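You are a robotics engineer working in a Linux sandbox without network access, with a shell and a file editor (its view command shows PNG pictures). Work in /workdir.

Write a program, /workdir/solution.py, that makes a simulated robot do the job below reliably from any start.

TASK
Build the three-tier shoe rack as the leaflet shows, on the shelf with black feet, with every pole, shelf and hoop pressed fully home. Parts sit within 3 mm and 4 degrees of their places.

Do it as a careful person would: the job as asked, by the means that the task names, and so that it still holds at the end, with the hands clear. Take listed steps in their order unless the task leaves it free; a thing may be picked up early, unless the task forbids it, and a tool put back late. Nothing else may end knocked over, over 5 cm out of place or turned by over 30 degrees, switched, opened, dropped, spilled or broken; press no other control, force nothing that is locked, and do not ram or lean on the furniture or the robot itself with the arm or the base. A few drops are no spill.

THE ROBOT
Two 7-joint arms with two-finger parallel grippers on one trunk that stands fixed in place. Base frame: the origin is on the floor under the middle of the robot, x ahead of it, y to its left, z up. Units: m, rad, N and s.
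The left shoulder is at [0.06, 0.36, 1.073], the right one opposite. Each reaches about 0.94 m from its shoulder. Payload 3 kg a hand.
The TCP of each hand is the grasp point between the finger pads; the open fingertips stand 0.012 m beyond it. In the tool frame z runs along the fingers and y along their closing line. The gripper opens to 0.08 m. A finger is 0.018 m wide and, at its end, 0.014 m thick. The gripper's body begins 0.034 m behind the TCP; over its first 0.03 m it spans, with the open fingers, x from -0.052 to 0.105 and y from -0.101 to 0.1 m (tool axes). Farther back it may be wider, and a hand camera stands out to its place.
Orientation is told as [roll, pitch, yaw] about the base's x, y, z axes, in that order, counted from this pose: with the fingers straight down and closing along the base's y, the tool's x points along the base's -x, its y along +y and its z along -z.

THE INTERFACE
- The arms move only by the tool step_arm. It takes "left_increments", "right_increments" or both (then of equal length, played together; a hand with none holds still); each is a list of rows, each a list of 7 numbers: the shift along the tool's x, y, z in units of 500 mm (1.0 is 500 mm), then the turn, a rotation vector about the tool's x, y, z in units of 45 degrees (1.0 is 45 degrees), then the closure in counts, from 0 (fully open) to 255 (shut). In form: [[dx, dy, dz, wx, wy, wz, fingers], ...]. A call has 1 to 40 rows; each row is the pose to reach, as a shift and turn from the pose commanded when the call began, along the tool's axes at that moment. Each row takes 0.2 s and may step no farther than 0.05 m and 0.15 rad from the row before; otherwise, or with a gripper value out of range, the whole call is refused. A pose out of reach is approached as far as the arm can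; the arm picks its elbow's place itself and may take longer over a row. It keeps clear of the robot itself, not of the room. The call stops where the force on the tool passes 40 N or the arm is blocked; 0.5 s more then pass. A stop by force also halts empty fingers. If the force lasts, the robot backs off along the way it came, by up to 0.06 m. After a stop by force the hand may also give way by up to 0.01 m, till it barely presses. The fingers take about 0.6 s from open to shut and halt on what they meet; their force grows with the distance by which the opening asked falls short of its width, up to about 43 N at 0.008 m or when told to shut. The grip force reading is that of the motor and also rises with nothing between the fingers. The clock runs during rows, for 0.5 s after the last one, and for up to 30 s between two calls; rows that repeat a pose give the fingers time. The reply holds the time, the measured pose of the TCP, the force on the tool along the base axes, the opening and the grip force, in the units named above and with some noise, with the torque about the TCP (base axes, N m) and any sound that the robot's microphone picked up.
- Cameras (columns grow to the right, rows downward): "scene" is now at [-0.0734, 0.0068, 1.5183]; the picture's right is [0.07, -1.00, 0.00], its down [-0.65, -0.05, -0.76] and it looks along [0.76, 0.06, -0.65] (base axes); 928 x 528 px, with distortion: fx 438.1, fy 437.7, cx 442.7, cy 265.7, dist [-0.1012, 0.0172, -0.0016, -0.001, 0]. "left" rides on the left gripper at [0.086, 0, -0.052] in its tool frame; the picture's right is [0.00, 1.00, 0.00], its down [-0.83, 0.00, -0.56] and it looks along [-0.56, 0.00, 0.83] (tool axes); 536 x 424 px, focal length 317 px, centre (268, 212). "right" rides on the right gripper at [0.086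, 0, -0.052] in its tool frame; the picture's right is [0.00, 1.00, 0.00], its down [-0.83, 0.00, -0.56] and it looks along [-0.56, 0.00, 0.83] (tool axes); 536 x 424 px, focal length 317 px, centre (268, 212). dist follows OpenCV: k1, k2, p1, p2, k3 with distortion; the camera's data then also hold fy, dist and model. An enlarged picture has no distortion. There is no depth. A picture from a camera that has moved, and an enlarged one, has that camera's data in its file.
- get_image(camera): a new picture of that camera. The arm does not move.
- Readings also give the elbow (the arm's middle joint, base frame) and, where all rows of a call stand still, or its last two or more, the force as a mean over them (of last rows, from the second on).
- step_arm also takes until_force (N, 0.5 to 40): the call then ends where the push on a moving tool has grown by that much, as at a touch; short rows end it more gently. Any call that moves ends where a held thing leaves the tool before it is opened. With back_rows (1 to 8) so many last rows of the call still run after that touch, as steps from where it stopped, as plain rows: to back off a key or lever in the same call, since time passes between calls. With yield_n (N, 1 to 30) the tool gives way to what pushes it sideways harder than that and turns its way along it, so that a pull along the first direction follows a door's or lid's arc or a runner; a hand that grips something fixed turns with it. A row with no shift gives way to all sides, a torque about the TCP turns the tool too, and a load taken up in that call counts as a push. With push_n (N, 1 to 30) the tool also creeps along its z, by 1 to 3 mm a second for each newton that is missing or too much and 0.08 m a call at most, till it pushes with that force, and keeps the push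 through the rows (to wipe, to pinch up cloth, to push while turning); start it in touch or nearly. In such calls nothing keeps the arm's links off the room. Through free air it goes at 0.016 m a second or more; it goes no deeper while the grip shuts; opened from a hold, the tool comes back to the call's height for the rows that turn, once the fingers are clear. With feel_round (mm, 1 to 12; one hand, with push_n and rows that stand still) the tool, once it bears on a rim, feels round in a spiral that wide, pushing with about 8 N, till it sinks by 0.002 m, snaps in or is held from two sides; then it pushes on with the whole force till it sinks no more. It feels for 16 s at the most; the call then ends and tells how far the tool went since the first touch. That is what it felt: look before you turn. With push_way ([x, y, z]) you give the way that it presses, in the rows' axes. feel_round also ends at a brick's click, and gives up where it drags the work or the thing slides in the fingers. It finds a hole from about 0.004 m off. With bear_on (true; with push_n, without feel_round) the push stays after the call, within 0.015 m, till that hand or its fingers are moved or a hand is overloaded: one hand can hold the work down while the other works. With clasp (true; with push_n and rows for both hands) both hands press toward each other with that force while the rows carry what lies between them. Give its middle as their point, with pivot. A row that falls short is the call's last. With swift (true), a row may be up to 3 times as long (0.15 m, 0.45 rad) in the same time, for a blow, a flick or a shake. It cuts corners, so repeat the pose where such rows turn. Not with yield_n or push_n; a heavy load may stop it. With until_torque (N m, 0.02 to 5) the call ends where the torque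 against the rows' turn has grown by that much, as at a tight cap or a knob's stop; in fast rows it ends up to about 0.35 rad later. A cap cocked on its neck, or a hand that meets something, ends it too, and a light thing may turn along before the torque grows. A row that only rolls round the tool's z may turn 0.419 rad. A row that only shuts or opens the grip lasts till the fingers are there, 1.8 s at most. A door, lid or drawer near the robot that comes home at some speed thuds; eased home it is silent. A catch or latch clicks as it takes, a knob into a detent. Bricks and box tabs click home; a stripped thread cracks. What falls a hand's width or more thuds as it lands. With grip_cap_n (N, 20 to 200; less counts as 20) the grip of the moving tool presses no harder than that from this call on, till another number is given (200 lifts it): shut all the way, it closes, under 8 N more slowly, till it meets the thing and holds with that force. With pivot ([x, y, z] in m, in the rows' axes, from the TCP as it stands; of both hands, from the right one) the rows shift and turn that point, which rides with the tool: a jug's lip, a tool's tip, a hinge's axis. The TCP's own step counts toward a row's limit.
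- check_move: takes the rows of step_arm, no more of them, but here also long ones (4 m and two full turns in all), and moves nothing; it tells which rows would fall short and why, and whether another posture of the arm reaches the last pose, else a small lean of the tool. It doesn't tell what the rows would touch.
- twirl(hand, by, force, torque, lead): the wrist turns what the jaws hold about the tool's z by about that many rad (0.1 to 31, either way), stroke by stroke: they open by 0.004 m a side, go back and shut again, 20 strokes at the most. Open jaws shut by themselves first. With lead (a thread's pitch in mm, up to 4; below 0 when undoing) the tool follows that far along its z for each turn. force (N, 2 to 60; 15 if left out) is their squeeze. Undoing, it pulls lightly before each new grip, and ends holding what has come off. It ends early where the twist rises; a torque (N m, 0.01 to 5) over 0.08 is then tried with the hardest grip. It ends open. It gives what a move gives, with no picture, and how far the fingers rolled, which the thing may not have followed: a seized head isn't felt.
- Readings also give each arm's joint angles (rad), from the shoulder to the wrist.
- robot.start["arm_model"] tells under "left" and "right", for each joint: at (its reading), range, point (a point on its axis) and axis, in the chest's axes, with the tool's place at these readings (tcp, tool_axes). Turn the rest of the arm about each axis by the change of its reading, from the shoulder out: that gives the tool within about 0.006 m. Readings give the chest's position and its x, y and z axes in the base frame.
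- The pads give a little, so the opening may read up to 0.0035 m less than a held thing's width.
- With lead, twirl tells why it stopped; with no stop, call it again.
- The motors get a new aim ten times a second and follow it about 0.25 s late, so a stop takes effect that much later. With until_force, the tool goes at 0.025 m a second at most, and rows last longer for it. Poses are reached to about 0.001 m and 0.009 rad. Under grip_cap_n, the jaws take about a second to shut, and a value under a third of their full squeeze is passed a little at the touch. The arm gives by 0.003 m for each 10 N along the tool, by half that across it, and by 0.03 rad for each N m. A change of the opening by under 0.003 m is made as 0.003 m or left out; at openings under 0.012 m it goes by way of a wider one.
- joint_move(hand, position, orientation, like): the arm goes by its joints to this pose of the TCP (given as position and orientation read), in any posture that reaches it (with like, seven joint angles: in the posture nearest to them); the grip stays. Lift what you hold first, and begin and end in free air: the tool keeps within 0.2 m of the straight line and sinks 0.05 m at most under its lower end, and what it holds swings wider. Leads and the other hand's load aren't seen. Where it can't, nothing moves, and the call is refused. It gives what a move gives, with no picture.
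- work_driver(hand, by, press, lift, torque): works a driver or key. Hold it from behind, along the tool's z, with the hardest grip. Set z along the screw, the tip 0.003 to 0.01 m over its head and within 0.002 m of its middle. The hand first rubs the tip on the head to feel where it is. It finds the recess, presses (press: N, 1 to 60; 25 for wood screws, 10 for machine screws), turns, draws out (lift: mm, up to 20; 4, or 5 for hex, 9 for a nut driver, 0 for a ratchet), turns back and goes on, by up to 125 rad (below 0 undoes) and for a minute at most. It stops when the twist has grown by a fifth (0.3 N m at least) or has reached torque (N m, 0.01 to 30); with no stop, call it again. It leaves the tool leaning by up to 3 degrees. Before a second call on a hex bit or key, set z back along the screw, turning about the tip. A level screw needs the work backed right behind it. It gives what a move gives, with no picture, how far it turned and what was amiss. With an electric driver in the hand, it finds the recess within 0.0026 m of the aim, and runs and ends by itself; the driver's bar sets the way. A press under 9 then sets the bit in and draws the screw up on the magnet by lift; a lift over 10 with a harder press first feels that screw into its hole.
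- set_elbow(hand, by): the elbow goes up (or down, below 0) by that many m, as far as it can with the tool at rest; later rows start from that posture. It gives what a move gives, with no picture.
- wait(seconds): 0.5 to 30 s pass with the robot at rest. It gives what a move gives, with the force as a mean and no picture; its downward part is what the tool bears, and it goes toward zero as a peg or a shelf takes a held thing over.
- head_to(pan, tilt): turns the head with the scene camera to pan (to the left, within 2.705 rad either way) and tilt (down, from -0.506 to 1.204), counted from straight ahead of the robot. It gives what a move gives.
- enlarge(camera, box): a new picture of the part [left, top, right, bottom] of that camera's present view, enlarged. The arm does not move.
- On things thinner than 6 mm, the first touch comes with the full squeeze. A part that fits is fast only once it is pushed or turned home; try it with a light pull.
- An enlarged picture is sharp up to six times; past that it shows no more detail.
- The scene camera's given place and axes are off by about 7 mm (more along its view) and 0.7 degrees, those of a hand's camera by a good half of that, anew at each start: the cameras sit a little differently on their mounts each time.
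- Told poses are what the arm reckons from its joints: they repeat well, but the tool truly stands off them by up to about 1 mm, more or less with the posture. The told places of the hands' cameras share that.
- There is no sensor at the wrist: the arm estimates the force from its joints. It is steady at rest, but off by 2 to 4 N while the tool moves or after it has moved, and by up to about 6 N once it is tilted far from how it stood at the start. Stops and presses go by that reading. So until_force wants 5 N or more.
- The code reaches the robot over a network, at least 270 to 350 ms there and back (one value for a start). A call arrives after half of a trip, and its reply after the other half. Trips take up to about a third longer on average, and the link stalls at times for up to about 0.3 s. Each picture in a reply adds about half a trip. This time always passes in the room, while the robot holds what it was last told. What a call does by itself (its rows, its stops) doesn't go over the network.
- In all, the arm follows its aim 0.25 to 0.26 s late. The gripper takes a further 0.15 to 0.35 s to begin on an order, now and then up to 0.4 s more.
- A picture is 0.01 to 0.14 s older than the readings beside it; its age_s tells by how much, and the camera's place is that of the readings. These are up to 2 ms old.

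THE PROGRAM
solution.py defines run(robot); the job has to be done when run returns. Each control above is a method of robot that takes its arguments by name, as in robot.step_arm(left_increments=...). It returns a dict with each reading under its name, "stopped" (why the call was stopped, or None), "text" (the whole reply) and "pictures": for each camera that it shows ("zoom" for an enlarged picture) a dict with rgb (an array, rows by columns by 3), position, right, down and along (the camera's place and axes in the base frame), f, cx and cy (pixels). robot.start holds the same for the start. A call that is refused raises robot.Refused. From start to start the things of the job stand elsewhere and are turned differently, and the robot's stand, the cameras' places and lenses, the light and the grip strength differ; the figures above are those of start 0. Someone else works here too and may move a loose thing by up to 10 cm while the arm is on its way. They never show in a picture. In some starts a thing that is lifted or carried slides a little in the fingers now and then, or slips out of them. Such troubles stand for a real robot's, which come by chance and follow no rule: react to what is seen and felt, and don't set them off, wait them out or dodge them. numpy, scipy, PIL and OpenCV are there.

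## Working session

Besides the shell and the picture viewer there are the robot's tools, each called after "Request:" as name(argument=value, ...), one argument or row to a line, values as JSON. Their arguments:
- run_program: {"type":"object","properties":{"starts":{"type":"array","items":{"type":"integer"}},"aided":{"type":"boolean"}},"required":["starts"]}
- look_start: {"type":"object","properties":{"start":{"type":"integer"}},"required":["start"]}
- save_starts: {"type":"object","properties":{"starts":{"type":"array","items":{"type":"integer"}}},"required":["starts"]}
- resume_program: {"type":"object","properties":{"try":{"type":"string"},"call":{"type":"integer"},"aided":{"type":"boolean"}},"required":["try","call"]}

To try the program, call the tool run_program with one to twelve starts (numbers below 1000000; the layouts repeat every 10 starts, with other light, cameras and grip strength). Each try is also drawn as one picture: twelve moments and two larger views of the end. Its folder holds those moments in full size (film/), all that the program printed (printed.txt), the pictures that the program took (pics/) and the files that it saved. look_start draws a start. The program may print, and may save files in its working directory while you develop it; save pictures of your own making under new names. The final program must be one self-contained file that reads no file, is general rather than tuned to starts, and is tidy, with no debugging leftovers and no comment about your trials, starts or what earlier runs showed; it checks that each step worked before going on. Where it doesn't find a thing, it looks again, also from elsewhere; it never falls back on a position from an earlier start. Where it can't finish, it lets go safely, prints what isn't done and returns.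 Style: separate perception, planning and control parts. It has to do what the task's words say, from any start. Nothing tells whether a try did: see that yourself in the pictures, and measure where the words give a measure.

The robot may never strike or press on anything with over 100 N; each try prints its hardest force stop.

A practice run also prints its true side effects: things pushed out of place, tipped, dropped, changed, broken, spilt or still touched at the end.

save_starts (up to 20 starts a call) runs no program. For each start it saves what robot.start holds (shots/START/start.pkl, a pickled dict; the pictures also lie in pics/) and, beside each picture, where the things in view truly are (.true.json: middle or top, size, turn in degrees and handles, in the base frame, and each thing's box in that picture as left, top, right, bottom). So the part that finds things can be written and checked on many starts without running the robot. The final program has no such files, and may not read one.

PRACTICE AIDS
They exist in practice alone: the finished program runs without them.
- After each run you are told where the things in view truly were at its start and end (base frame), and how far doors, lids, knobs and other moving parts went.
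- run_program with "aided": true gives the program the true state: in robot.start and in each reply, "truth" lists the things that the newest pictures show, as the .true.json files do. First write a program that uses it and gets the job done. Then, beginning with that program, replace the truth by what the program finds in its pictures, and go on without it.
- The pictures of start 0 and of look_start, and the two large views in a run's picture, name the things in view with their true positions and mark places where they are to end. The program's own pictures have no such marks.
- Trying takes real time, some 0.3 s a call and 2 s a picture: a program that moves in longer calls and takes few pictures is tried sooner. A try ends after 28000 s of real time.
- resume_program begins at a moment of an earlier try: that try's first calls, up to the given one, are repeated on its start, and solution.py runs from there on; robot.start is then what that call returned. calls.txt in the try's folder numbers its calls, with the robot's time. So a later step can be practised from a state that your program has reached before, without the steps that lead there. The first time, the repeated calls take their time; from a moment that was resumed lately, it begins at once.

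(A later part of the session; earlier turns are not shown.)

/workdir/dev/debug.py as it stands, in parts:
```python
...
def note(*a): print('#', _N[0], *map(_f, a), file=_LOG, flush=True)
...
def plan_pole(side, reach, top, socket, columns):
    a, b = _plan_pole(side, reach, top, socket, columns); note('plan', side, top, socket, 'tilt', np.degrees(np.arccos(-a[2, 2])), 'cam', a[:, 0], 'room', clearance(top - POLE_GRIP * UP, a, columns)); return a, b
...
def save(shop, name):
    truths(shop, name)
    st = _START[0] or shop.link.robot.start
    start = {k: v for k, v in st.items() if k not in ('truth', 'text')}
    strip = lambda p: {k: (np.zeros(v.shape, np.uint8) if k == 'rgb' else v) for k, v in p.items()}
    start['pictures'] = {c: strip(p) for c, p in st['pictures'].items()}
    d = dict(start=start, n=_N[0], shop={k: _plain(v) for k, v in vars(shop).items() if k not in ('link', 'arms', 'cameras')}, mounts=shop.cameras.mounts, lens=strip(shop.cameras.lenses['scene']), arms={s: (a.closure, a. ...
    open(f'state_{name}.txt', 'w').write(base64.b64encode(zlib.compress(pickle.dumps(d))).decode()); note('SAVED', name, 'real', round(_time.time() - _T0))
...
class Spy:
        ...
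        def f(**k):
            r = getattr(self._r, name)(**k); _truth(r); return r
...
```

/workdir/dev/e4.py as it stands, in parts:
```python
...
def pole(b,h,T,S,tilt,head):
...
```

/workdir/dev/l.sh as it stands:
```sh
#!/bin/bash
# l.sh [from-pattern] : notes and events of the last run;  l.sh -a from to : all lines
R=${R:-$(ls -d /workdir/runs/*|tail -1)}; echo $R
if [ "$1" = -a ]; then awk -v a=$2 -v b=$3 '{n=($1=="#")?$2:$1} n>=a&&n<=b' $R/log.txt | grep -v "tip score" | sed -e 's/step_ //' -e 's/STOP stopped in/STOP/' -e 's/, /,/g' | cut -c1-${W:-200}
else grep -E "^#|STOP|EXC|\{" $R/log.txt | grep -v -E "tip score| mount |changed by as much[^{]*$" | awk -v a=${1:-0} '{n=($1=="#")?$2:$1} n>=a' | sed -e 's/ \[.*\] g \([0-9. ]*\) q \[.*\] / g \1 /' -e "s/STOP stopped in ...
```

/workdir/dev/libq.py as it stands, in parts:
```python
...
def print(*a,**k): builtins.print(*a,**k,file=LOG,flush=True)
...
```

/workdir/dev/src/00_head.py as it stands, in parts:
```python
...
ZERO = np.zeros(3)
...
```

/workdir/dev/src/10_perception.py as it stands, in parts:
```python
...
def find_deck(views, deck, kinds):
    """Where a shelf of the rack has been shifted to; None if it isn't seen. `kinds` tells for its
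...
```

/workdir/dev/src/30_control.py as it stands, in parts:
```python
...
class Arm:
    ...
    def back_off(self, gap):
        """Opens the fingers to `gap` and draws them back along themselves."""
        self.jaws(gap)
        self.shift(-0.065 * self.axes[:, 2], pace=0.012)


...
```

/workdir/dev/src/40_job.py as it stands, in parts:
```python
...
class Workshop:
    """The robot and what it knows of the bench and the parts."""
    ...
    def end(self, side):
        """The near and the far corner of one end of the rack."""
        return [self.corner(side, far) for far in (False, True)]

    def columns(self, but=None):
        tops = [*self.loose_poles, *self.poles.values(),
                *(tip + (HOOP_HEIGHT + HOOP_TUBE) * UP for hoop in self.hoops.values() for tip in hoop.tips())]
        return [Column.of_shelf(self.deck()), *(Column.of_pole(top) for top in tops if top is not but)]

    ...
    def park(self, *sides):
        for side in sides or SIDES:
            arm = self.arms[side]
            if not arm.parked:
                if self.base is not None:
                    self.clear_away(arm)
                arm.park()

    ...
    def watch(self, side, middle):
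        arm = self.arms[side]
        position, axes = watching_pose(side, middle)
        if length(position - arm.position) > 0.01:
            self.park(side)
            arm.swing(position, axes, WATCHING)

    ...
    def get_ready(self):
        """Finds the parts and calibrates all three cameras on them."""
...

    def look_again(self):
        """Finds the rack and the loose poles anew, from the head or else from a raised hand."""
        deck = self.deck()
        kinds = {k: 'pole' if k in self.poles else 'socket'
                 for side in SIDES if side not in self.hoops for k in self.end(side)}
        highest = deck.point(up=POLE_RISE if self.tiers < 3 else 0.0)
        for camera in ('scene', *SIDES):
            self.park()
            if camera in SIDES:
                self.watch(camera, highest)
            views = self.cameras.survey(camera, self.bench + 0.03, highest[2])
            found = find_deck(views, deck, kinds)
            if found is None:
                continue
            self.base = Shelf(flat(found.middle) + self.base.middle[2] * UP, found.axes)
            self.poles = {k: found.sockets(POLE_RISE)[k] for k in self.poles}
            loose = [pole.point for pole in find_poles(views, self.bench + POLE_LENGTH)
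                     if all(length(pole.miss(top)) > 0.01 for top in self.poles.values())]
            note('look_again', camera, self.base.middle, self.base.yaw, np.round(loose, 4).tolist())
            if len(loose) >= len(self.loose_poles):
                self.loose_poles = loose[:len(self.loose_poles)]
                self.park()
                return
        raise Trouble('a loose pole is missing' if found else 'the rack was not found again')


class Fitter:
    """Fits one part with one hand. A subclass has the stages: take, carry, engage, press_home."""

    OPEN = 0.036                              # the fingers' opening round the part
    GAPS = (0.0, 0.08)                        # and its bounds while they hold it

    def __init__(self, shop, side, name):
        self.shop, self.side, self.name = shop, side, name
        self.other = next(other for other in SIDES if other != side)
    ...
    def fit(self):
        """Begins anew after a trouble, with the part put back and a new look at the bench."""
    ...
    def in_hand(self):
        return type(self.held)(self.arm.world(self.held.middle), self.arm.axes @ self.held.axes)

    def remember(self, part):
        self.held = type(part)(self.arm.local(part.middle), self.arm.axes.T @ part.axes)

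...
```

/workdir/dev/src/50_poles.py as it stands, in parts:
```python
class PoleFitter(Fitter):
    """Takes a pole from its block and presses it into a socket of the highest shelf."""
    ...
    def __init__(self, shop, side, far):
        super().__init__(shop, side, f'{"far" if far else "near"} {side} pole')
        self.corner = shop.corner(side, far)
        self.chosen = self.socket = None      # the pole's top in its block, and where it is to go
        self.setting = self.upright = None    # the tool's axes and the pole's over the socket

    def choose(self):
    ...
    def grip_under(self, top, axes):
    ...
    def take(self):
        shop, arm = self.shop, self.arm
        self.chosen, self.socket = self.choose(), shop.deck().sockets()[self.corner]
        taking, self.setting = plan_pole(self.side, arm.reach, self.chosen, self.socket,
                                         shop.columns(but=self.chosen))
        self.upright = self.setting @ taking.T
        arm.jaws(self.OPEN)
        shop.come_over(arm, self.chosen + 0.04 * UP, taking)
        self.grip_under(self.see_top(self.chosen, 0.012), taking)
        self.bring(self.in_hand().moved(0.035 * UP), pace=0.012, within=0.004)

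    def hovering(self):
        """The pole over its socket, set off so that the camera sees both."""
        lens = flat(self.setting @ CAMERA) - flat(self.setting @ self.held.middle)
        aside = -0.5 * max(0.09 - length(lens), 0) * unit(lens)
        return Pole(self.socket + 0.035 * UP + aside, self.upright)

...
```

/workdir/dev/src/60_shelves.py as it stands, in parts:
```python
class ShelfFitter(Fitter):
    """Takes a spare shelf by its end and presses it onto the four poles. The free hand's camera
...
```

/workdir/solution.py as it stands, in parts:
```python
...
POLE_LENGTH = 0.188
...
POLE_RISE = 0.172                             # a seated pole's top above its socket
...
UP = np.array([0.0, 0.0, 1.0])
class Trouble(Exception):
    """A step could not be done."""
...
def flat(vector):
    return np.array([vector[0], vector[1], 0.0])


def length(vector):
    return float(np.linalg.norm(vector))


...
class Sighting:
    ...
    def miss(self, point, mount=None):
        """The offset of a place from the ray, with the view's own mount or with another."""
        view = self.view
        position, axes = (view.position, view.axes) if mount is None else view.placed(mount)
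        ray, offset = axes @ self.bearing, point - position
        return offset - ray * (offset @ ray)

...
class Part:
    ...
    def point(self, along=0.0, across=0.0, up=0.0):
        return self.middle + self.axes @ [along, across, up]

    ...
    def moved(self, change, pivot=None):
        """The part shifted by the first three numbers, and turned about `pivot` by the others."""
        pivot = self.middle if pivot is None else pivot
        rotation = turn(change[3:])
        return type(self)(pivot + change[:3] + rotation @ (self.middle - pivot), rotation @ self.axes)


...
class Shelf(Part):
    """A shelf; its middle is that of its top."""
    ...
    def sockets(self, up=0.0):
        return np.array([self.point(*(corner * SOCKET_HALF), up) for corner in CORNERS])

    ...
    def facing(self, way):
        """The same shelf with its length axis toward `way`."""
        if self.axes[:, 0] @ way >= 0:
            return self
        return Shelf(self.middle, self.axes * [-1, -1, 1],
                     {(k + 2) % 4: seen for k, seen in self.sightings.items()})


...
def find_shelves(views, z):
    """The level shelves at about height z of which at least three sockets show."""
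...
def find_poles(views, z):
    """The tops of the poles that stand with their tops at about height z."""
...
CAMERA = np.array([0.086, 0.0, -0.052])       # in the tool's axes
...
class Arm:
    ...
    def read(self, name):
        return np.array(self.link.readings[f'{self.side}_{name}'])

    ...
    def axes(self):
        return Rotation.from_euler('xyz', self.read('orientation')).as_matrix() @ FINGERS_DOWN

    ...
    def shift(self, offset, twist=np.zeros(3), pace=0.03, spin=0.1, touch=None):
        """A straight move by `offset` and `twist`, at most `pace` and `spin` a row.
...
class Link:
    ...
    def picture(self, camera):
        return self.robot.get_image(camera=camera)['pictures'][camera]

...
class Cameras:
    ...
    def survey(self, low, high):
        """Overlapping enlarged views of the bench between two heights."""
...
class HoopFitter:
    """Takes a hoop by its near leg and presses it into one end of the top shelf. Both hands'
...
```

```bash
            note('press', snapped, self.in_hand().top - self.socket)
            arm.jaws(self.OPEN)
            arm.glide(plumb + 0.04 * UP)
            shop.poles[self.corner] = top = self.see_top(plumb, 0.01)
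            note('top', top - plumb)
            if length(top - plumb) < tolerance:
                return
            note('RETRY straighten')
            self.grip_under(top, arm.axes)
        raise Trouble(f'the {self.name} does not stand home and upright')


''')

open('dev/src/60_shelves.py','w').write('''class ShelfFitter(Fitter):
    """Takes a spare shelf by its end and presses it onto the four poles. The free hand's camera
    watches from above; it sees poles and shelf alike, so its own errors cancel."""

    OPEN = 0.046
    GAPS = (0.003, 0.02)

    def __init__(self, shop, kind):
        self.kind, self.shelf = kind, shop.spare[kind].facing([1, 0, 0])
        super().__init__(shop, 'left' if self.shelf.middle[1] > 0 else 'right', f'{kind} shelf')
        self.tops = None                      # a shelf whose sockets lie at the poles' tops
        self.gap = None                       # the fingers' opening that goes with `held`

    def find_tops(self):
        shop = self.shop
        guess = shop.deck().facing([0, -SIDES[self.side], 0]).moved(POLE_RISE * UP)
        shop.watch(self.other, guess.middle)
        sightings = shop.cameras.sight(self.other, guess, 'pole')
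        self.tops = fit_shelf(guess, sightings, LYING_LEVEL)
        note('tops', self.tops.middle - guess.middle, [(1e3 * (s.at_height(self.tops.middle[2]) - self.tops.sockets()[k])).round(1)[:2] for k, s in sightings.items()], [s.quality for s in sightings.values()])
        if len(sightings) < 3 or self.tops.misfit() > 0.003:
            raise Trouble('the tops of the poles were not seen in their places')

    def locate(self):
        """Finds the spare shelf where it was last seen, or else anywhere on its side."""
        shop, z = self.shop, self.shelf.middle[2]
        sightings = shop.cameras.sight('scene', self.shelf, search=0.011)
        shelf = fit_shelf(self.shelf, sightings, ON_THE_BENCH)
        note('locate', shelf.middle, shelf.axes[:, 0], len(sightings), sightings and shelf.misfit())
        if len(sightings) >= 3 and shelf.misfit() < 0.002:
            return shelf
        for camera in ('scene', *SIDES):
            shop.park()
            if camera in SIDES:
                shop.watch(camera, shop.deck().point(up=POLE_RISE))
            for shelf in find_shelves(shop.cameras.survey(camera, z - 0.03, z), z):
                if shelf.middle[1] * SIDES[self.side] > 0.2:
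                    note('RETRY located by', camera, shelf.middle, shelf.axes[:, 0])
                    return shelf.facing([1, 0, 0])
        raise Trouble('it was not found')

    def check_unmoved(self):
        sockets = self.shelf.sockets()
        sightings = self.shop.cameras.sight('scene', self.shelf, search=0.004)
        note('unmoved', [length(seen.miss(sockets[k])) for k, seen in sightings.items()])
        if not sightings:
            raise Trouble('it no longer lies where it was seen')

    def draw_out(self):
        """Slides the shelf along its length till its end stands out over the bench's edge."""
        shop, arm = self.shop, self.arm
        for _ in range(4):
            shop.park(self.side)
            self.shelf = self.locate()
            short = plan_shelf_grip(self.side, self.shelf)[0][0] - PALM - shop.bench_edge
            if short < -0.006:
                return
            arm.jaws(0.048)
            spot = self.shelf.point(-0.06, up=FINGERTIP)
            shop.come_over(arm, spot + 0.015 * UP, tool_axes(20))
            self.check_unmoved()
            if arm.glide(spot - 0.015 * UP, pace=0.003, touch=6):
                raise Trouble('it was not felt under the fingers')
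            arm.shift(-0.0035 * UP)
            arm.shift(-1.08 * (short + 0.012) * self.shelf.axes[:, 0], pace=0.005, touch=15)
            self.shelf = self.shelf.moved(flat(arm.position - spot))
            arm.shift(0.01 * UP)
        raise Trouble('it would not slide')

    def take(self):
        arm = self.arm
        self.draw_out()
        self.find_tops()
        grip, axes = plan_shelf_grip(self.side, self.shelf)
        before = grip - 0.06 * axes[:, 2]
        arm.jaws(self.OPEN)
        arm.swing(before + 0.08 * UP, axes, LEVEL_HAND)
        arm.go(before, axes, within=0.001)
        self.check_unmoved()
        beyond = min(0.006, self.shop.bench_edge + PALM - 0.003 - grip[0])
        arm.glide(grip + beyond * axes[:, 2], pace=0.006, touch=10)
        pushed = SHELF_HALF[0] - PALM - arm.local(self.shelf.middle)[2]
        self.grip(self.shelf.moved(pushed * axes[:, 2]))
        note('shelf gap', arm.gap, self.held.middle)
        arm.shift(0.012 * UP, pace=0.004)
        arm.shift(0.05 * UP, -DROOP * self.shelf.axes[:, 1], pace=0.006)
        self.remember(self.drooped(DROOP))
        self.trail.append(self.in_hand())

    def remember(self, part):
        super().remember(part)
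        self.gap = self.arm.gap

    def drooped(self, angle):
        shelf = self.in_hand()
        return shelf.moved(ZERO, angle * shelf.axes[:, 1], self.arm.position)

    def check_grip(self):
        """A shelf that sags in the fingers pries them open, which tells by about how much."""
        super().check_grip()
        pried = self.arm.gap - self.gap
        if abs(pried) > 0.001:
            note('PRIED', pried)
            self.remember(self.drooped(np.clip(SAG * pried, -0.35, 0.35)))

    def tool_pose(self, part):
        """A shelf that has sagged is raised less, as the wrist can't bend up any farther."""
        position, axes = super().tool_pose(part)
        excess = min(np.arcsin(axes[2, 2]) - RAISED - DROOP, np.arcsin(part.axes[2, 0]) - 0.03)
        return position, turn(max(excess, 0) * part.axes[:, 1]) @ axes

    def hovering(self, gap, lean=0.0):
        """The shelf with the spigots of its free end `gap` over their poles, the others higher."""
        axes = turn(lean * self.tops.axes[:, 1]) @ self.tops.axes
        free_end = self.tops.point(SOCKET_HALF[0], up=gap)
        return Shelf(free_end - axes @ [SOCKET_HALF[0], 0, -SKIRT - SPIGOT], axes)

    def follow(self, path):
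        for position, axes in path:
            grip = -self.held.middle @ self.held.axes
            self.bring(Shelf(position - axes @ grip, axes), within=0.015, pace=0.02, spin=0.04)

    def carry(self):
        height = self.tool_pose(self.hovering(0.11))[0][2]
        self.follow(rising_path(self.side, self.arm.position, height))
        self.find_tops()
        self.follow(swinging_path(self.side, self.tool_pose(self.hovering(0.11))[0], self.tops.yaw))
        self.bring(self.hovering(0.085, -0.06), within=0.015, pace=0.01, spin=0.04)

    def look(self, search=0.008):
        """Measures the held shelf; gives each spigot's tip relative to its pole's top."""
        self.check_grip()
        for droop, search in ((0, search), (0, 0.04), (0.12, 0.04), (-0.12, 0.04), (0.24, 0.04)):
            guess = self.drooped(droop)
            sightings = self.shop.cameras.sight(self.other, guess, search=search)
            shelf = fit_shelf(guess, sightings, IN_THE_HAND, self.arm.position)
            if len(sightings) >= 3 and shelf.misfit() < 0.001:
                break
        else:
            raise Trouble('it was not seen in the hand')
        self.remember(shelf)
        offsets = shelf.sockets(-SKIRT - SPIGOT) - self.tops.sockets()
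        note('look', len(sightings), shelf.misfit(), 'off', (offsets * 1e3).round(1).tolist(), 'vs guess', ((shelf.sockets() - guess.sockets()) * 1e3).round(1)[[0, 2]].tolist(), 'droop', self.held.axes[1, 0])
        return offsets

    def lower(self, end, offsets, aim, depth):
        """Lines up the spigots of one end with their poles and lets them down by `depth`."""
        for _ in range(4):
            miss = flat(offsets[end].mean(0)) - aim
            if length(miss) < 0.0006:
                break
            self.arm.shift(-miss)
            offsets = self.look()
        self.arm.shift(-(offsets[end, 2].mean() + depth) * UP, pace=0.002, touch=9)
        return self.look()

    def engage(self):
        """The free end goes in first, then the held end."""
        held_end, free_end = map(list, ENDS)
        self.look(0.04)
        for aim in search_offsets():
            for gap in (0.025, 0.008):
                self.arm.glide(*self.tool_pose(self.hovering(gap, 0.025)), pace=0.006, spin=0.015)
                offsets = self.look()
            offsets = self.lower(free_end, offsets, aim, 0.006)
            if offsets[free_end, 2].max() < -0.0025:
                offsets = self.lower(held_end, offsets, aim, 0.012)
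                if offsets[:, 2].max() < -0.005:
                    return
            note('RETRY engage')
        raise Trouble('its spigots did not find the poles')

    def press_home(self):
        """The spigots go home silently, so each corner is judged by its height under the fingers."""
        shop = self.shop
        self.arm.back_off(self.OPEN)
        shop.tiers, shop.poles = shop.tiers + 1, {}
        deck = shop.deck()
        level = deck.middle[2] + BOARD * (self.kind == 'wood-topped')
        for side in (self.side, self.other):
            shop.park()
            spots = [flat(top) + 0.022 * unit(flat(self.tops.middle - top)) + level * UP
                     for top in self.tops.sockets() if (top - deck.middle)[1] * SIDES[side] > 0]
            for force in PRESSES:
                spots = [spot for spot in spots if shop.press_on(side, spot, force)[1] > 0.0015]
            if spots:
                raise Trouble(f'the {self.name} did not go fully home')
        shop.park()


''')

open('dev/src/70_hoops.py','w').write('''class HoopFitter(Fitter):
    """Takes a hoop by its near leg and presses it into one end of the top shelf. Both hands'
    cameras measure it against the sockets, from opposite sides."""

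    GAPS = (0.012, 0.022)

    def __init__(self, shop, side):
        super().__init__(shop, side, f'{side} hoop')
        self.sockets = None                   # the near one and the far one
        self.mounts = {}                      # of the cameras, as anchored on these sockets

    def find_sockets(self):
        shop, end = self.shop, self.shop.end(self.side)
        deck = shop.deck()
        shop.park(self.side)
        shop.watch(self.other, deck.point(0.05 * SIDES[self.side], up=-0.03))
        sightings = shop.cameras.sight(self.other, deck, ends=[end])
        if len(sightings) < 2:
            raise Trouble('its sockets were not seen')
        self.sockets = np.array([sightings[k].at_height(deck.middle[2]) for k in end])
        note('sockets', self.sockets - deck.sockets()[end])
        self.mounts = {}

    def locate(self):
        """Looks for the hoop from close by, then from farther up."""
        arm, guess, outward = self.arm, self.shop.loose_hoops[self.side], SIDES[self.side]
        axes = tool_axes(35, -52 * outward)
        arm.swing(guess.point(-0.235, 0.11 * outward, 0.3), axes)
        for ahead, aside, up in ((-0.14, 0.085, 0.17), (-0.2, 0.1, 0.22), (-0.12, 0.11, 0.24)):
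            arm.go(guess.point(ahead, aside * outward, up), axes)
            hoop = find_hoop(self.shop.cameras.whole(self.side), guess, 0.12)
            if hoop:
                return hoop
        raise Trouble('it was not found')

    def take(self):
        arm = self.arm
        self.find_sockets()
        columns = [Column.of_pole(top) for top in self.sockets]
        arm.jaws(self.OPEN)
        hoop = self.locate()
        grip, axes = plan_hoop_grip(self.side, arm.reach, hoop, columns)
        note('hoop grip', grip, axes[:, 2], clearance(grip, axes, columns))
        arm.go(grip - 0.07 * axes[:, 2], axes, within=0.001)
        hoop = find_hoop(self.shop.cameras.whole(self.side), hoop, 0.012)
        if not hoop:
            raise Trouble('it no longer stands where it was seen')
        grip, axes = plan_hoop_grip(self.side, arm.reach, hoop, columns)
        arm.go(grip - 0.04 * axes[:, 2], axes, within=0.001)
        if not arm.glide(grip, pace=0.005, touch=8):
            raise Blocked('the hand touched something on its way to it')
        self.grip(hoop)
        self.bring(hoop.moved(0.028 * UP), within=0.004, pace=0.004, touch=12)

    def hovering(self, gap):
        along = unit(self.sockets[1] - self.sockets[0])
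        return Hoop(self.sockets.mean(0) + gap * UP, np.column_stack([along, np.cross(UP, along), UP]))

    def carry(self):
        """Out from the rack, up beside it and in over the sockets."""
        hoop, goal = self.in_hand(), self.hovering(0.07)
        outward = SIDES[self.side] * goal.axes[:, 1]
        lane = goal.moved(0.087 * outward)
        out = max((self.tool_pose(lane)[0] - self.arm.position) @ outward, 0)
        self.bring(hoop.moved(out * outward - 0.02 * goal.axes[:, 0]), within=0.004, pace=0.01)
        self.bring(lane, within=0.004, pace=0.02)
        self.bring(goal, within=0.004, pace=0.015)

    def views(self, guess, margin):
        """From both hands; while the sockets show freely, the views are anchored on them."""
        cameras = self.shop.cameras
        views = {self.side: cameras.whole(self.side), self.other: cameras.close_up(
            self.other, [*self.sockets, *(guess.tips() + HOOP_HEIGHT * UP)], margin)}
        for camera, view in views.items():
            view.remount(self.mounts.get(camera, view.mount))
            if guess.middle[2] > self.sockets[0, 2] + 0.025:
                sighted = [(fit_ring(view, socket, 'socket', 0.016), socket) for socket in self.sockets]
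                note('   anchor', [seen and seen.quality for seen, _ in sighted])
                sighted = [pair for pair in sighted if pair[0]]
                if sighted:
                    anchor(view, *zip(*sighted))
                    self.mounts[camera] = view.mount
        if self.other not in self.mounts:
            raise Trouble('its sockets are no longer where they were seen')
        return list(views.values())

    def look(self):
        """Measures the held hoop; gives each tip relative to its socket."""
        self.check_grip()
        arm, guess, floor = self.arm, self.in_hand(), self.sockets[0, 2]
        hoop, share = fit_hoop(guess, self.views(guess, 0.02), floor)
        if share < 0.65:
            slid = find_slid_hoop(self.views(guess, 0.06), guess, arm.position, arm.axes, floor)
            note('SLID hoop', share, slid[1])
            hoop, share = max((hoop, share), slid, key=lambda fit: fit[1])
        offsets = hoop.tips() - self.sockets
        note('look', share, (offsets * 1e3).round(1).tolist(), (turn_vector(hoop.axes) * 1e3).round(1))
        if share < 0.45:
            raise Trouble('it was not seen in the hand')
        self.remember(hoop)
        return offsets

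    def line_up(self, gap):
        """Brings both tips `gap` over their sockets, level and alike."""
        for _ in range(4):
            self.arm.glide(*self.tool_pose(self.hovering(gap)), pace=0.005, spin=0.03)
            askew = np.subtract(*self.look())
            if length(flat(askew)) < 0.001 and abs(askew[2]) < 0.002:
                return

    def engage(self):
        arm = self.arm
        self.look()
        arm.glide(*self.tool_pose(self.hovering(0.04)), pace=0.008, spin=0.03)
        self.look()
        for aim in search_offsets():
            self.line_up(0.014)
            for gap, pace in ((0.004, 0.002), (-0.008, 0.0012)):
                arm.shift(self.hovering(gap).middle + aim - self.in_hand().middle, pace=pace, touch=9)
            if self.look()[:, 2].max() < -0.003:
                return
            note('RETRY engage')
        raise Trouble('its legs did not find their sockets')

    def press_home(self):
        """The near leg goes in by the grip, the far one under the fingertips. The hoop rocks as
        they do, and the hand goes along so as not to drag the rack. It snaps with both legs home."""
        shop, arm = self.shop, self.arm
        shop.hoops[self.side] = home = self.hovering(-SPIGOT)
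        along, span = home.axes[:, 0], 2 * SOCKET_HALF[1]
        snapped, _ = arm.press(25, -HOOP_GRIP / span * along)
        note('press', snapped, self.in_hand().tips() - self.sockets)
        arm.back_off(self.OPEN)
        shop.park(self.other)
        top, proud = HOOP_HEIGHT + HOOP_TUBE, []
        for force, way in itertools.product(PRESSES, (1, -1)):
            if snapped:
                break
            spot = home.point(way * (SOCKET_HALF[1] - HOOP_BEND - 0.004), up=top)
            snapped, height = shop.press_on(self.side, spot, force, way * top / (span - HOOP_BEND) * along)
            proud.append(height)
        if not snapped and max(proud[-2:]) > 0:
            raise Trouble(f'the {self.name} did not go fully home')
        shop.park()


''')

open('dev/src/90_run.py','w').write('''def fit_poles(shop):
    for side in SIDES:
        for far in (True, False):
            PoleFitter(shop, side, far).fit()
        shop.park(side)


def fit_hoops(shop):
    for side in SIDES:
        HoopFitter(shop, side).fit()


def run(robot):
    shop = Workshop(robot)
    steps = [('finding the parts', shop.get_ready),
             ('the lower poles', lambda: fit_poles(shop)),
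             ('the grid shelf', lambda: ShelfFitter(shop, 'grid').fit()),
             ('the upper poles', lambda: fit_poles(shop)),
             ('the wood-topped shelf', lambda: ShelfFitter(shop, 'wood-topped').fit()),
             ('the hoops', lambda: fit_hoops(shop))]
    for done, (_, step) in enumerate(steps):
        try:
            step()
        except Trouble as trouble:
            shop.hands_clear()
            print(f'Stopped, as {trouble}. Not done: {", ".join(name for name, _ in steps[done:])}.')
            return
    print('The rack is built.')
''')
E
cat > dev/tp.py <<'E'
exec(open('/workdir/dev/off.py').read())
import os
# wide tip search on saved close-ups: true score against the best false one
def note(*a): pass
for run in ('040_start2','040_start7','040_start8'):
    L=open(f'/workdir/runs/{run}/log.txt').read().splitlines(); M=mounts(run)
    pics=sorted(glob.glob(f'/workdir/runs/{run}/pics/*.png')); 
    print(len(pics),pics[20:24]); break
E
python dev/tp.py; head -40 runs/040_start2/calls.txt | tail -12 | cut -c1-150
```

```text
125 ['/workdir/runs/040_start2/pics/048_zoom.png', '/workdir/runs/040_start2/pics/064_left.png', '/workdir/runs/040_start2/pics/068_left.png', '/workdir/runs/040_start2/pics/079_zoom.png']
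29 48.9 s get_image
30 50.7 s step_arm
31 54.2 s joint_move
32 55.2 s step_arm
33 55.5 s get_image
34 56.7 s step_arm
35 59.1 s step_arm
36 60.3 s step_arm
37 61.7 s step_arm
38 62.8 s step_arm
39 64.8 s step_arm
40 65.1 s enlarge
```

```bash
cd /workdir && cat > dev/ed.py <<'E'
def edit(p, *pairs):
    p='/workdir/dev/src/'+p; s=open(p).read()
    for a,b in pairs:
        if isinstance(a,tuple):
            i=s.index(a[0]); j=s.index(a[1],i) if a[1] else len(s); s=s[:i]+b+s[j:]
        else:
            assert s.count(a)==1,(p,a,s.count(a)); s=s.replace(a,b)
    open(p,'w').write(s)
E
cd dev && python - <<'E'
from ed import edit
edit('40_job.py',
(("    def look_again(self)","class Fitter"),'''    def surveys(self, low, high):
        """Views of the bench between two heights: from the head, then from each raised hand."""
        for camera in ('scene', *SIDES):
            self.park()
            if camera in SIDES:
                self.watch(camera, self.deck().point(up=POLE_RISE if self.tiers < 3 else 0.0))
            views = self.cameras.survey(camera, low, high)
            self.park()
            yield views

    def look_again(self):
        """Finds the rack and the loose poles anew."""
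        deck = self.deck()
        kinds = {k: 'pole' if k in self.poles else 'socket'
                 for side in SIDES if side not in self.hoops for k in self.end(side)}
        for views in self.surveys(self.bench + 0.03, deck.middle[2] + POLE_RISE * bool(self.poles)):
            found = find_deck(views, deck, kinds)
            if found is None:
                continue
            self.base = Shelf(flat(found.middle) + self.base.middle[2] * UP, found.axes)
            self.poles = {k: found.sockets(POLE_RISE)[k] for k in self.poles}
            loose = [pole.point for pole in find_poles(views, self.bench + POLE_LENGTH)
                     if all(length(pole.miss(top)) > 0.01 for top in self.poles.values())]
            note('look_again', self.base.middle, self.base.yaw, np.round(loose, 4).tolist())
            if len(loose) >= len(self.loose_poles):
                self.loose_poles = loose[:len(self.loose_poles)]
                return
        raise Trouble('a loose pole is missing' if found else 'the rack was not found again')


'''),
("""            self.arm.back_off(self.OPEN)
""","""            self.arm.back_off(self.OPEN)
        self.shop.park()


"""),
("for views in self.surveys(self.bench + 0.03, deck.middle[2] + POLE_RISE * bool(self.poles)):","for views in self.surveys(self.bench + 0.03, deck.middle[2] + POLE_RISE):"))
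edit('60_shelves.py',
(("        for camera in ('scene', *SIDES):","        raise Trouble('it was not found')"),'''        for views in shop.surveys(z - 0.03, z):
            for shelf in find_shelves(views, z):
                if shelf.middle[1] * SIDES[self.side] > 0.2:
                    note('RETRY located', shelf.middle, shelf.axes[:, 0])
                    return shelf.facing([1, 0, 0])
'''))
edit('50_poles.py',
("        self.setting = self.upright = None    # the tool's axes and the pole's over the socket\n","        self.upright = None                   # its axes there\n"),
("""        taking, self.setting = plan_pole(self.side, arm.reach, self.chosen, self.socket,
                                         shop.columns(but=self.chosen))
        self.upright = self.setting @ taking.T""","""        taking, setting = plan_pole(self.side, arm.reach, self.chosen, self.socket,
                                    shop.columns(but=self.chosen))
        self.upright = setting @ taking.T"""),
("lens = flat(self.setting @ CAMERA) - flat(self.setting @ self.held.middle)","lens = flat(self.upright @ self.held.axes.T @ (CAMERA - self.held.middle))"),
("            self.grip_under(top, arm.axes)\n","            self.grip_under(top, arm.axes)\n            arm.shift(-0.004 * UP)            # holds the rack down\n"))
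E
cd ..; sed -i 's/isinstance(x\[0\], str) and x\[0\] in (.Shelf., .Hoop.)/isinstance(x[0], str) and x[0] in ("Shelf", "Hoop", "Pole")/' dev/debug.py
cat > dev/m3.py <<'E'
# the job, with troubles put into the program's own beliefs
def once(f, name, before=None, after=None):
    orig = getattr(f, name); done = []
    def g(*a, **k):
        first = not done; done.append(1)
        if first and before: before(f)
        r = orig(*a, **k)
        if first and after: after(f)
        return r
    setattr(f, name, g); return f
def slide(angle, down, yaw=0.0):
    def h(f):
        part = f.in_hand(); f.arm.shift(0.03 * UP); part = f.in_hand()
        f.arm.shift(ZERO, angle * f.arm.axes[:, 1] + yaw * UP); f.remember(part.moved(down * UP)); note('INJECT slide', angle, down)
    return h
def shift_rack(d):
    def h(f):
        f.shop.base = f.shop.base.moved(np.array(d)); f.shop.poles = {k: t + d for k, t in f.shop.poles.items()}; note('INJECT rack', d)
    return h
def shift_loose(f): f.shop.loose_poles = [t + [0.025, 0, 0] for t in f.shop.loose_poles]; note('INJECT loose')
def fail(f): note('INJECT fail'); raise Trouble('injected')
def shift_shelf(f): f.shelf = f.shelf.moved(np.array([-0.01, 0.03, 0])); note('INJECT shelf')
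def run(robot):
    shop = Workshop(Spy(robot))
    try:
        shop.get_ready(); save(shop, 'ready')
        once(PoleFitter(shop, 'left', True), 'carry', slide(0.12, 0.008)).fit()
        once(PoleFitter(shop, 'left', False), 'take', shift_rack([-0.04, 0, 0])).fit(); shop.park()
        once(PoleFitter(shop, 'right', True), 'take', shift_loose).fit()
        once(PoleFitter(shop, 'right', False), 'carry', slide(-0.2, 0.0)).fit(); shop.park(); save(shop, 'poles1')
        once(once(ShelfFitter(shop, 'grid'), 'check_unmoved', shift_shelf), 'engage', None, fail).fit(); save(shop, 'shelf1')
        once(PoleFitter(shop, 'left', True), 'carry', slide(-0.07, 0.014)).fit()
        once(PoleFitter(shop, 'left', False), 'engage', None, fail).fit(); shop.park()
        once(PoleFitter(shop, 'right', True), 'take', shift_rack([-0.03, 0.02, 0])).fit()
        once(PoleFitter(shop, 'right', False), 'carry', slide(0.0, 0.004)).fit(); shop.park(); save(shop, 'poles2')
        once(ShelfFitter(shop, 'wood-topped'), 'engage', fail).fit(); save(shop, 'shelf2')
        once(HoopFitter(shop, 'left'), 'engage', slide(0.2, 0.005)).fit(); save(shop, 'hoopleft')
        once(HoopFitter(shop, 'right'), 'engage', None, fail).fit(); save(shop, 'hoopright')
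    except Exception as e:
        note('FAILED', traceback.format_exc()[-600:]); print('FAILED', _N[0], repr(e))
        for c in ('scene', 'left', 'right'): shop.link.picture(c)
E
dev/build.sh dev/m3.py; python -m pyflakes solution.py 2>&1 | head
```

```text
python3.13: No module named pyflakes
```

Request:
run_program(
  starts=[4,12],
  aided=true,
)

```text
start 4: the program ran to its end; ended at 518 s after 326 calls; force stops 1, the hardest at 40 N; side effects: sr middle rest tipped; sr middle rest on the floor; sr middle on the floor; picture: runs/041_start4/film.png
truly, at the start (base frame, m): footed shelf middle [0.765, -0.035, 0.76], turned -90.0 degrees; grid shelf middle [0.85, 0.422, 0.787], turned 0.0 degrees; wood-topped shelf middle [0.85, -0.492, 0.788], turned 0.0 degrees; copper pole middle [0.63, 0.27, 0.834], turned -90.0 degrees; copper pole middle [0.685, 0.27, 0.834], turned -90.0 degrees; copper pole middle [0.74, 0.27, 0.834], turned -90.0 degrees; copper pole middle [0.795, 0.27, 0.834], turned -90.0 degrees; copper pole middle [0.63, -0.34, 0.834], turned -90.0 degrees; copper pole middle [0.685, -0.34, 0.834], turned -90.0 degrees; copper pole middle [0.74, -0.34, 0.834], turned -90.0 degrees; copper pole middle [0.795, -0.34, 0.834], turned -90.0 degrees; copper hoop middle [0.955, 0.27, 0.802], turned -90.0 degrees; copper hoop middle [0.955, -0.34, 0.802], turned -90.0 degrees; drying block middle [0.835, -0.34, 0.754], turned -90.0 degrees; drying rest middle [0.85, -0.492, 0.762], turned -90.0 degrees; drying block middle [0.835, 0.27, 0.754], turned -90.0 degrees
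truly, at the end (base frame, m): footed shelf middle [0.765, -0.032, 0.759], turned -90.0 degrees; wood-topped shelf middle [0.85, -0.492, 0.788], turned 0.0 degrees; copper pole middle [0.63, 0.27, 0.834], turned -90.0 degrees; copper pole middle [0.685, 0.27, 0.834], turned -90.0 degrees; copper pole middle [0.678, 0.209, 0.857], turned -97.0 degrees; copper pole middle [0.854, 0.209, 0.857], turned -119.0 degrees; copper pole middle [0.63, -0.34, 0.834], turned -90.0 degrees; copper pole middle [0.685, -0.34, 0.834], turned -90.0 degrees; copper pole middle [0.677, -0.272, 0.857], turned -86.0 degrees; copper pole middle [0.853, -0.273, 0.857], turned -63.0 degrees; copper hoop middle [0.954, 0.27, 0.802], turned -90.0 degrees; copper hoop middle [0.955, -0.34, 0.802], turned -90.0 degrees
Trouble with the near left pole: its socket was not seen.
Trouble with the far right pole: the top of the far right pole was not seen.
Trouble with the grid shelf: it no longer lies where it was seen.
Trouble with the grid shelf: injected.
Trouble with the grid shelf: the left arm was stopped.
FAILED 323 Trouble('the grid shelf could not be set in its place')

start 12: the program ran to its end; ended at 508 s after 316 calls; force stops 1, the hardest at 40 N; side effects: sr middle rest on the floor; sr middle on the floor; picture: runs/041_start12/film.png
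truly, at the start (base frame, m): footed shelf middle [0.75, -0.043, 0.76], turned -90.0 degrees; grid shelf middle [0.866, 0.422, 0.787], turned 1.0 degrees; wood-topped shelf middle [0.808, -0.49, 0.788], turned -3.0 degrees; copper pole middle [0.628, 0.26, 0.834], turned -89.0 degrees; copper pole middle [0.683, 0.261, 0.834], turned -89.0 degrees; copper pole middle [0.738, 0.262, 0.834], turned -89.0 degrees; copper pole middle [0.793, 0.262, 0.834], turned -89.0 degrees; copper pole middle [0.63, -0.34, 0.834], turned -90.0 degrees; copper pole middle [0.685, -0.34, 0.834], turned -90.0 degrees; copper pole middle [0.74, -0.34, 0.834], turned -90.0 degrees; copper pole middle [0.795, -0.34, 0.834], turned -90.0 degrees; copper hoop middle [0.953, 0.264, 0.802], turned -89.0 degrees; copper hoop middle [0.955, -0.34, 0.802], turned -90.0 degrees; drying block middle [0.835, -0.34, 0.754], turned -90.0 degrees; drying rest middle [0.808, -0.49, 0.762], turned -93.0 degrees; drying block middle [0.833, 0.263, 0.754], turned -89.0 degrees
truly, at the end (base frame, m): footed shelf middle [0.747, -0.043, 0.76], turned -90.0 degrees; grid shelf middle [0.484, 0.703, 0.018], turned -162.0 degrees; wood-topped shelf middle [0.808, -0.49, 0.788], turned -3.0 degrees; copper pole middle [0.623, 0.254, 0.835], turned -89.0 degrees; copper pole middle [0.683, 0.259, 0.834], turned -87.0 degrees; copper pole middle [0.658, 0.197, 0.857], turned -97.0 degrees; copper pole middle [0.834, 0.198, 0.857], turned -119.0 degrees; copper pole middle [0.63, -0.34, 0.834], turned -90.0 degrees; copper pole middle [0.685, -0.34, 0.834], turned -90.0 degrees; copper pole middle [0.66, -0.284, 0.857], turned -87.0 degrees; copper pole middle [0.836, -0.283, 0.857], turned -87.0 degrees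; copper hoop middle [0.953, 0.264, 0.802], turned -89.0 degrees; copper hoop middle [0.955, -0.34, 0.802], turned -90.0 degrees
Trouble with the near left pole: its socket was not seen.
Trouble with the far right pole: the top of the far right pole was not seen.
Trouble with the grid shelf: it no longer lies where it was seen.
Trouble with the grid shelf: injected.
Trouble with the grid shelf: it was not found.
FAILED 313 Trouble('the grid shelf could not be set in its place')
```

```bash
cd /workdir; R=runs/041_start4 W=170 dev/l.sh 30 | grep -v -E " look |TRUE|SAVED| plan " | head -75; grep -E "^T" runs/041_start4/log.txt | awk '$2>262' | grep -E "grid|rest" | tail -22
```

```text
runs/041_start4
# 40 INJECT slide 0.1200 0.0080
# 44 SLID pole [ 0.1378 -0.004   0.9904]
# 49 enter -0.0093 [ 0.0006 -0.0002  0.0093] [ 0.0013 -0.0005  0.1973]
# 49 SLID down -0.0093
# 54 enter 0.0071 [ 0.0005 -0.0001 -0.0071] [-0.0026 -0.0002  0.1809]
61 step_ l 102.5 g 0.0221 46.1  {'heard': 'snap'}
# 62 press True [0.0001 0.0004 0.1717]
# 65 top [-0.0005  0.0011  0.    ]
# 65 INJECT rack (-0.0400 0 0)
# 78 RETRY near left pole its socket was not seen
# 95 find_deck 17 0.0003 1.5736 (0.765476223419285-0.033768530595275945j)
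# 95 look_again [ 0.7655 -0.0338  0.7791] 1.5736 ((0.6862 -0.3395 0.9284) (0.7412 -0.3395 0.9284) (0.7962 -0.3394 0.9284) (0.6313 -0.3397 0.9284) (0.6289 0.2704 0.9284) (
# 110 enter 0.0060 [ 0.0004  0.0001 -0.006 ] [-0.0014  0.001   0.182 ]
116 step_ l 188.6 g 0.0226 45.7  {'heard': 'snap'}
# 117 press True [-0.0006  0.0003  0.1715]
# 120 top [-0.0007  0.0011  0.    ]
# 122 INJECT loose
# 128 RETRY far right pole the top of the far right pole was not seen
# 138 find_deck 12 0.0004 1.5759 (0.7646521191293365-0.033362493576013647j)
# 138 look_again [ 0.7647 -0.0334  0.7791] 1.5759 ((0.6836 0.2703 0.9284) (0.6861 -0.3396 0.9284) (0.7412 -0.3395 0.9284) (0.7962 -0.3394 0.9284) (0.6313 -0.3397 0.9284) 
# 151 enter 0.0084 [ 0.0011  0.0002 -0.0084] [-0.0011 -0.0026  0.1795]
155 step_ r 249.0 g 0.0221 45.8  {'heard': 'snap'}
# 156 press True [ 0.0005 -0.0011  0.1725]
# 159 top [ 0.0019 -0.0002  0.    ]
# 159 RETRY straighten
# 166 press True [ 0.0007 -0.0004  0.172 ]
# 169 top [0.0004 0.0009 0.    ]
# 181 INJECT slide -0.2000 0.0000
# 185 SLID pole [-0.1974 -0.0107  0.9803]
# 190 enter 0.0080 [ 0.0009 -0.0002 -0.008 ] [-0.0017 -0.0012  0.18  ]
195 step_ r 304.6 g 0.0226 46.2  {'heard': 'snap'}
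# 196 press True [ 0.0005 -0.0003  0.1722]
# 199 top [-0.0002  0.001   0.    ]
# 204 locate [0.85   0.4227 0.8034] [ 1.     0.002 -0.   ] 4 0.0002
# 207 INJECT shelf
# 209 unmoved ()
# 209 RETRY grid shelf it no longer lies where it was seen
# 221 find_deck 8 0.0007 1.5738 (0.7650962030712645-0.03207900561980607j)
# 221 look_again [ 0.7651 -0.0321  0.7791] 1.5738 ((0.6862 -0.3396 0.9284) (0.6314 -0.3397 0.9284) (0.6836 0.2703 0.9284) (0.6289 0.2705 0.9284))
# 223 locate [0.84   0.4527 0.8034] [ 1.     0.002 -0.   ] 0 {}
# 229 RETRY located [0.8501 0.4228 0.8032] [1.     0.0022 0.    ]
# 234 unmoved (0.0001 0.0000 0.0003 0.0003)
# 242 locate [0.7952 0.4229 0.8032] [ 1.      0.0046 -0.    ] 4 0.0002
# 245 tops [0.0004 0.0013 0.0002] ([-0.4  0. ] [ 0.3 -0.1] [-0.  -0.1] [0.1 0.2]) (0.9500 1.0000 0.9250 0.9917)
# 251 unmoved (0.0002 0.0002 0.0002)
# 253 shelf gap 0.0075 [0.0247 0.0028 0.2175]
# 261 tops [ 0.0005  0.0013 -0.    ] ([-0.4 -0. ] [ 0.4 -0. ] [ 0.  -0.1] [0.1 0.3]) (0.9500 1.0000 0.9250 1.0000)
# 285 INJECT fail
# 285 RETRY grid shelf injected
299 step_ l 481.3 g 0.0055 45.5 STOP stopped in row 8 (left hand): the force on the tool passed its limit at 40 N (the readings are from after the  
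303 joint l 492.7 g 0.0458 1.3  {'heard': 'thud'}
# 312 find_deck 9 0.0005 1.5722 (0.7655979764176306-0.03069801139971049j)
# 312 look_again [ 0.7656 -0.0307  0.7791] 1.5722 ((0.6837 0.2705 0.9284) (0.6861 -0.3394 0.9284) (0.6312 -0.3396 0.9284) (0.6282 0.2694 0.9284))
# 314 locate [0.7952 0.4229 0.8032] [ 1.      0.0046 -0.    ] 0 {}
321 joint l 511.8 g 0.0455 0.0 STOP stopped (left hand): the arm was blocked (hand on something outside); the commanded pose is now the measured o 
# 321 RETRY grid shelf the left arm was stopped
322 step_ l 513.8 g 0.0455 0.1  {'heard': 'thud,thud,thud'}
# 323 FAILED Traceback (most recent call last):
    raise Trouble(f'the {self.name} could not be set in its place')
T 297 grid shelf [0.803, 0.424, 0.835] 1.0 2
T 298 grid shelf [0.803, 0.422, 0.836] 0.0 2
T 299 grid shelf [0.802, 0.423, 0.807] 0.0 1
T 300 grid shelf [0.804, 0.424, 0.789] 0.0 1
T 301 grid shelf [0.756, 0.427, 0.787] 1.0 0
T 301 drying rest [0.827, 0.421, 0.762] -89.0 0
T 302 grid shelf [0.704, 0.44, 0.926] 6.0 41
T 302 drying rest [0.71, 0.422, 0.762] -84.0 0
T 303 grid shelf [0.444, 0.568, 1.023] 57.0 84
T 304 grid shelf [0.37, 0.585, 1.023] 93.0 99
T 305 grid shelf [0.427, 0.571, 1.02] 65.0 87
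T 306 grid shelf [0.379, 0.583, 1.021] 89.0 97
T 307 grid shelf [0.403, 0.577, 1.02] 77.0 92
T 310 grid shelf [0.423, 0.571, 1.02] 66.0 88
T 311 grid shelf [0.368, 0.585, 1.023] 94.0 100
T 313 grid shelf [0.372, 0.584, 1.022] 92.0 99
T 314 grid shelf [0.417, 0.573, 1.02] 70.0 89
T 315 grid shelf [0.396, 0.579, 1.02] 80.0 94
T 316 grid shelf [0.408, 0.576, 1.019] 74.0 91
T 318 grid shelf [0.419, 0.573, 1.02] 69.0 89
T 319 grid shelf [0.374, 0.584, 1.022] 91.0 98
T 321 grid shelf [0.564, 0.563, 1.113] 61.0 166
```

```bash
cd /workdir; R=runs/041_start4 W=230 dev/l.sh -a 250 256 | sed -e 's/ q \[[^]]*\]//' | grep -v "^T"; R=runs/041_start4 W=230 dev/l.sh -a 295 302 | sed -e 's/ q \[[^]]*\]//'| grep -v "^T"; grep -E "^T 25[0-9]" runs/041_start4/log.txt; echo; R=runs/041_start12 W=200 dev/l.sh -a 285 294 | sed -e 's/ q \[[^]]*\]//' | grep -v "^T";  grep -E "^T (28[5-9]|29[0-3])" runs/041_start12/log.txt
```

```text
runs/041_start4
# 251 unmoved (0.0002 0.0002 0.0002)
252 l 386.8 [0.5829,0.4471,0.7978] [-1.571,0.004,1.572] F [-2.6,-0.7,4.1] M [-0.33,0.72,-0.02] g 0.0476 0.0  
253 l 388.3 [0.5839,0.4474,0.8011] [-1.593,0.002,1.572] F [-2.7,-0.8,11.2] M [-0.38,0.07,0.16] g 0.0075 45.7  
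# 253 shelf gap 0.0075 [0.0247 0.0028 0.2175]
254 l 389.7 [0.5834,0.4473,0.8102] [-1.59,0.002,1.573] F [-2.4,0.4,3.3] M [-0.36,-0.17,0.0] g 0.007 45.9  
255 l 392.4 [0.5847,0.4475,0.8592] [-1.681,0.005,1.575] F [-1.9,-0.7,0.1] M [-0.19,0.82,0.23] g 0.0055 46.0  
256 l 394.0 [0.5684,0.466,0.9092] [-1.81,-0.001,1.487] F [-1.7,-1.0,0.9] M [-0.12,0.81,0.06] g 0.0055 45.5  
runs/041_start4
295 l 471.0 [0.5536,0.4677,0.9784] [-1.974,-0.001,1.501] F [-3.2,-1.6,2.6] M [-0.2,1.19,0.37] g 0.0055 46.0  
296 l 474.9 [0.569,0.4662,0.9075] [-1.789,-0.003,1.49] F [-3.8,-1.2,1.9] M [-0.23,1.0,0.3] g 0.0055 45.6  
297 l 477.9 [0.5832,0.447,0.8583] [-1.644,0.004,1.589] F [-3.5,-1.3,2.8] M [-0.33,0.96,0.17] g 0.0055 46.0  
298 l 478.9 [0.5841,0.4473,0.8582] [-1.649,0.003,1.58] F [-3.1,-0.7,1.6] M [-0.31,0.92,0.19] g 0.0055 45.6  
299 l 481.3 [0.5825,0.4476,0.8281] [-1.657,0.0,1.583] F [-3.9,-1.2,2.9] M [-0.08,1.13,0.16] g 0.0055 45.5 STOP row 8 (left hand): the force on the tool passed its limit at 40 N (the readings
300 l 482.9 [0.5825,0.4477,0.8281] [-1.655,0.0,1.583] F [-2.0,-0.1,2.4] M [-0.19,0.5,0.01] g 0.0455 0.3  
301 l 485.0 [0.5171,0.4468,0.8231] [-1.656,0.0,1.585] F [-0.7,-1.6,3.3] M [-0.28,0.64,0.39] g 0.0455 0.3  
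302 l 487.8 [0.5178,0.4473,1.1124] [-1.653,0.0,1.583] F [-2.1,-0.6,2.8] M [-0.22,0.68,0.2] g 0.0455 0.8  
T 252 grid shelf [0.801, 0.421, 0.787] 0.0 0
T 253 grid shelf [0.803, 0.421, 0.787] 0.0 0
T 254 grid shelf [0.802, 0.421, 0.791] 0.0 1
T 255 grid shelf [0.805, 0.422, 0.844] 0.0 0
T 256 grid shelf [0.785, 0.421, 0.923] -5.0 8
T 257 grid shelf [0.766, 0.423, 1.031] -5.0 18
T 258 grid shelf [0.765, 0.423, 1.089] -5.0 18
T 259 grid shelf [0.765, 0.424, 1.147] -5.0 18

runs/041_start12
285 l 466.4 [0.5168,0.4451,1.1124] [-1.653,0.005,1.585] F [0.7,-2.6,-3.6] M [0.19,-0.13,0.19] g 0.0456 1.0  
286 joint l 471.2 [0.3798,0.4699,1.25] [-0.004,-0.26,0.002] F [2.4,-0.8,-1.1] M [0.0,0.12,0.04] g 0.0454 0.1  {'heard': 'thud'}
287 joint r 474.3 [0.3801,-0.4702,1.2501] [0.004,-0.265,0.002] F [-0.1,-0.1,0.5] M [0.02,0.09,-0.03] g 0.0356 0.1  {'heard': 'thud,thud'}
# 293 find_deck 9 0.0001 1.5751 (0.7467438741350386-0.04258039269523279j)
# 293 look_again [ 0.7467 -0.0426  0.7792] 1.5751 ((0.6821 0.2597 0.9282) (0.6306 -0.3400 0.9282) (0.6856 -0.3400 0.9282) (0.6168 0.2483 0.9282))
T 285 grid shelf [0.705, 0.434, 0.928] 5.0 40
T 285 drying rest [0.711, 0.426, 0.762] -86.0 0
T 286 grid shelf [0.456, 0.476, 1.014] 6.0 77
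T 286 copper pole [0.623, 0.254, 0.835] -89.0 5
T 286 copper pole [0.683, 0.259, 0.834] -87.0 0
T 287 grid shelf [0.484, 0.703, 0.018] -162.0 0
```

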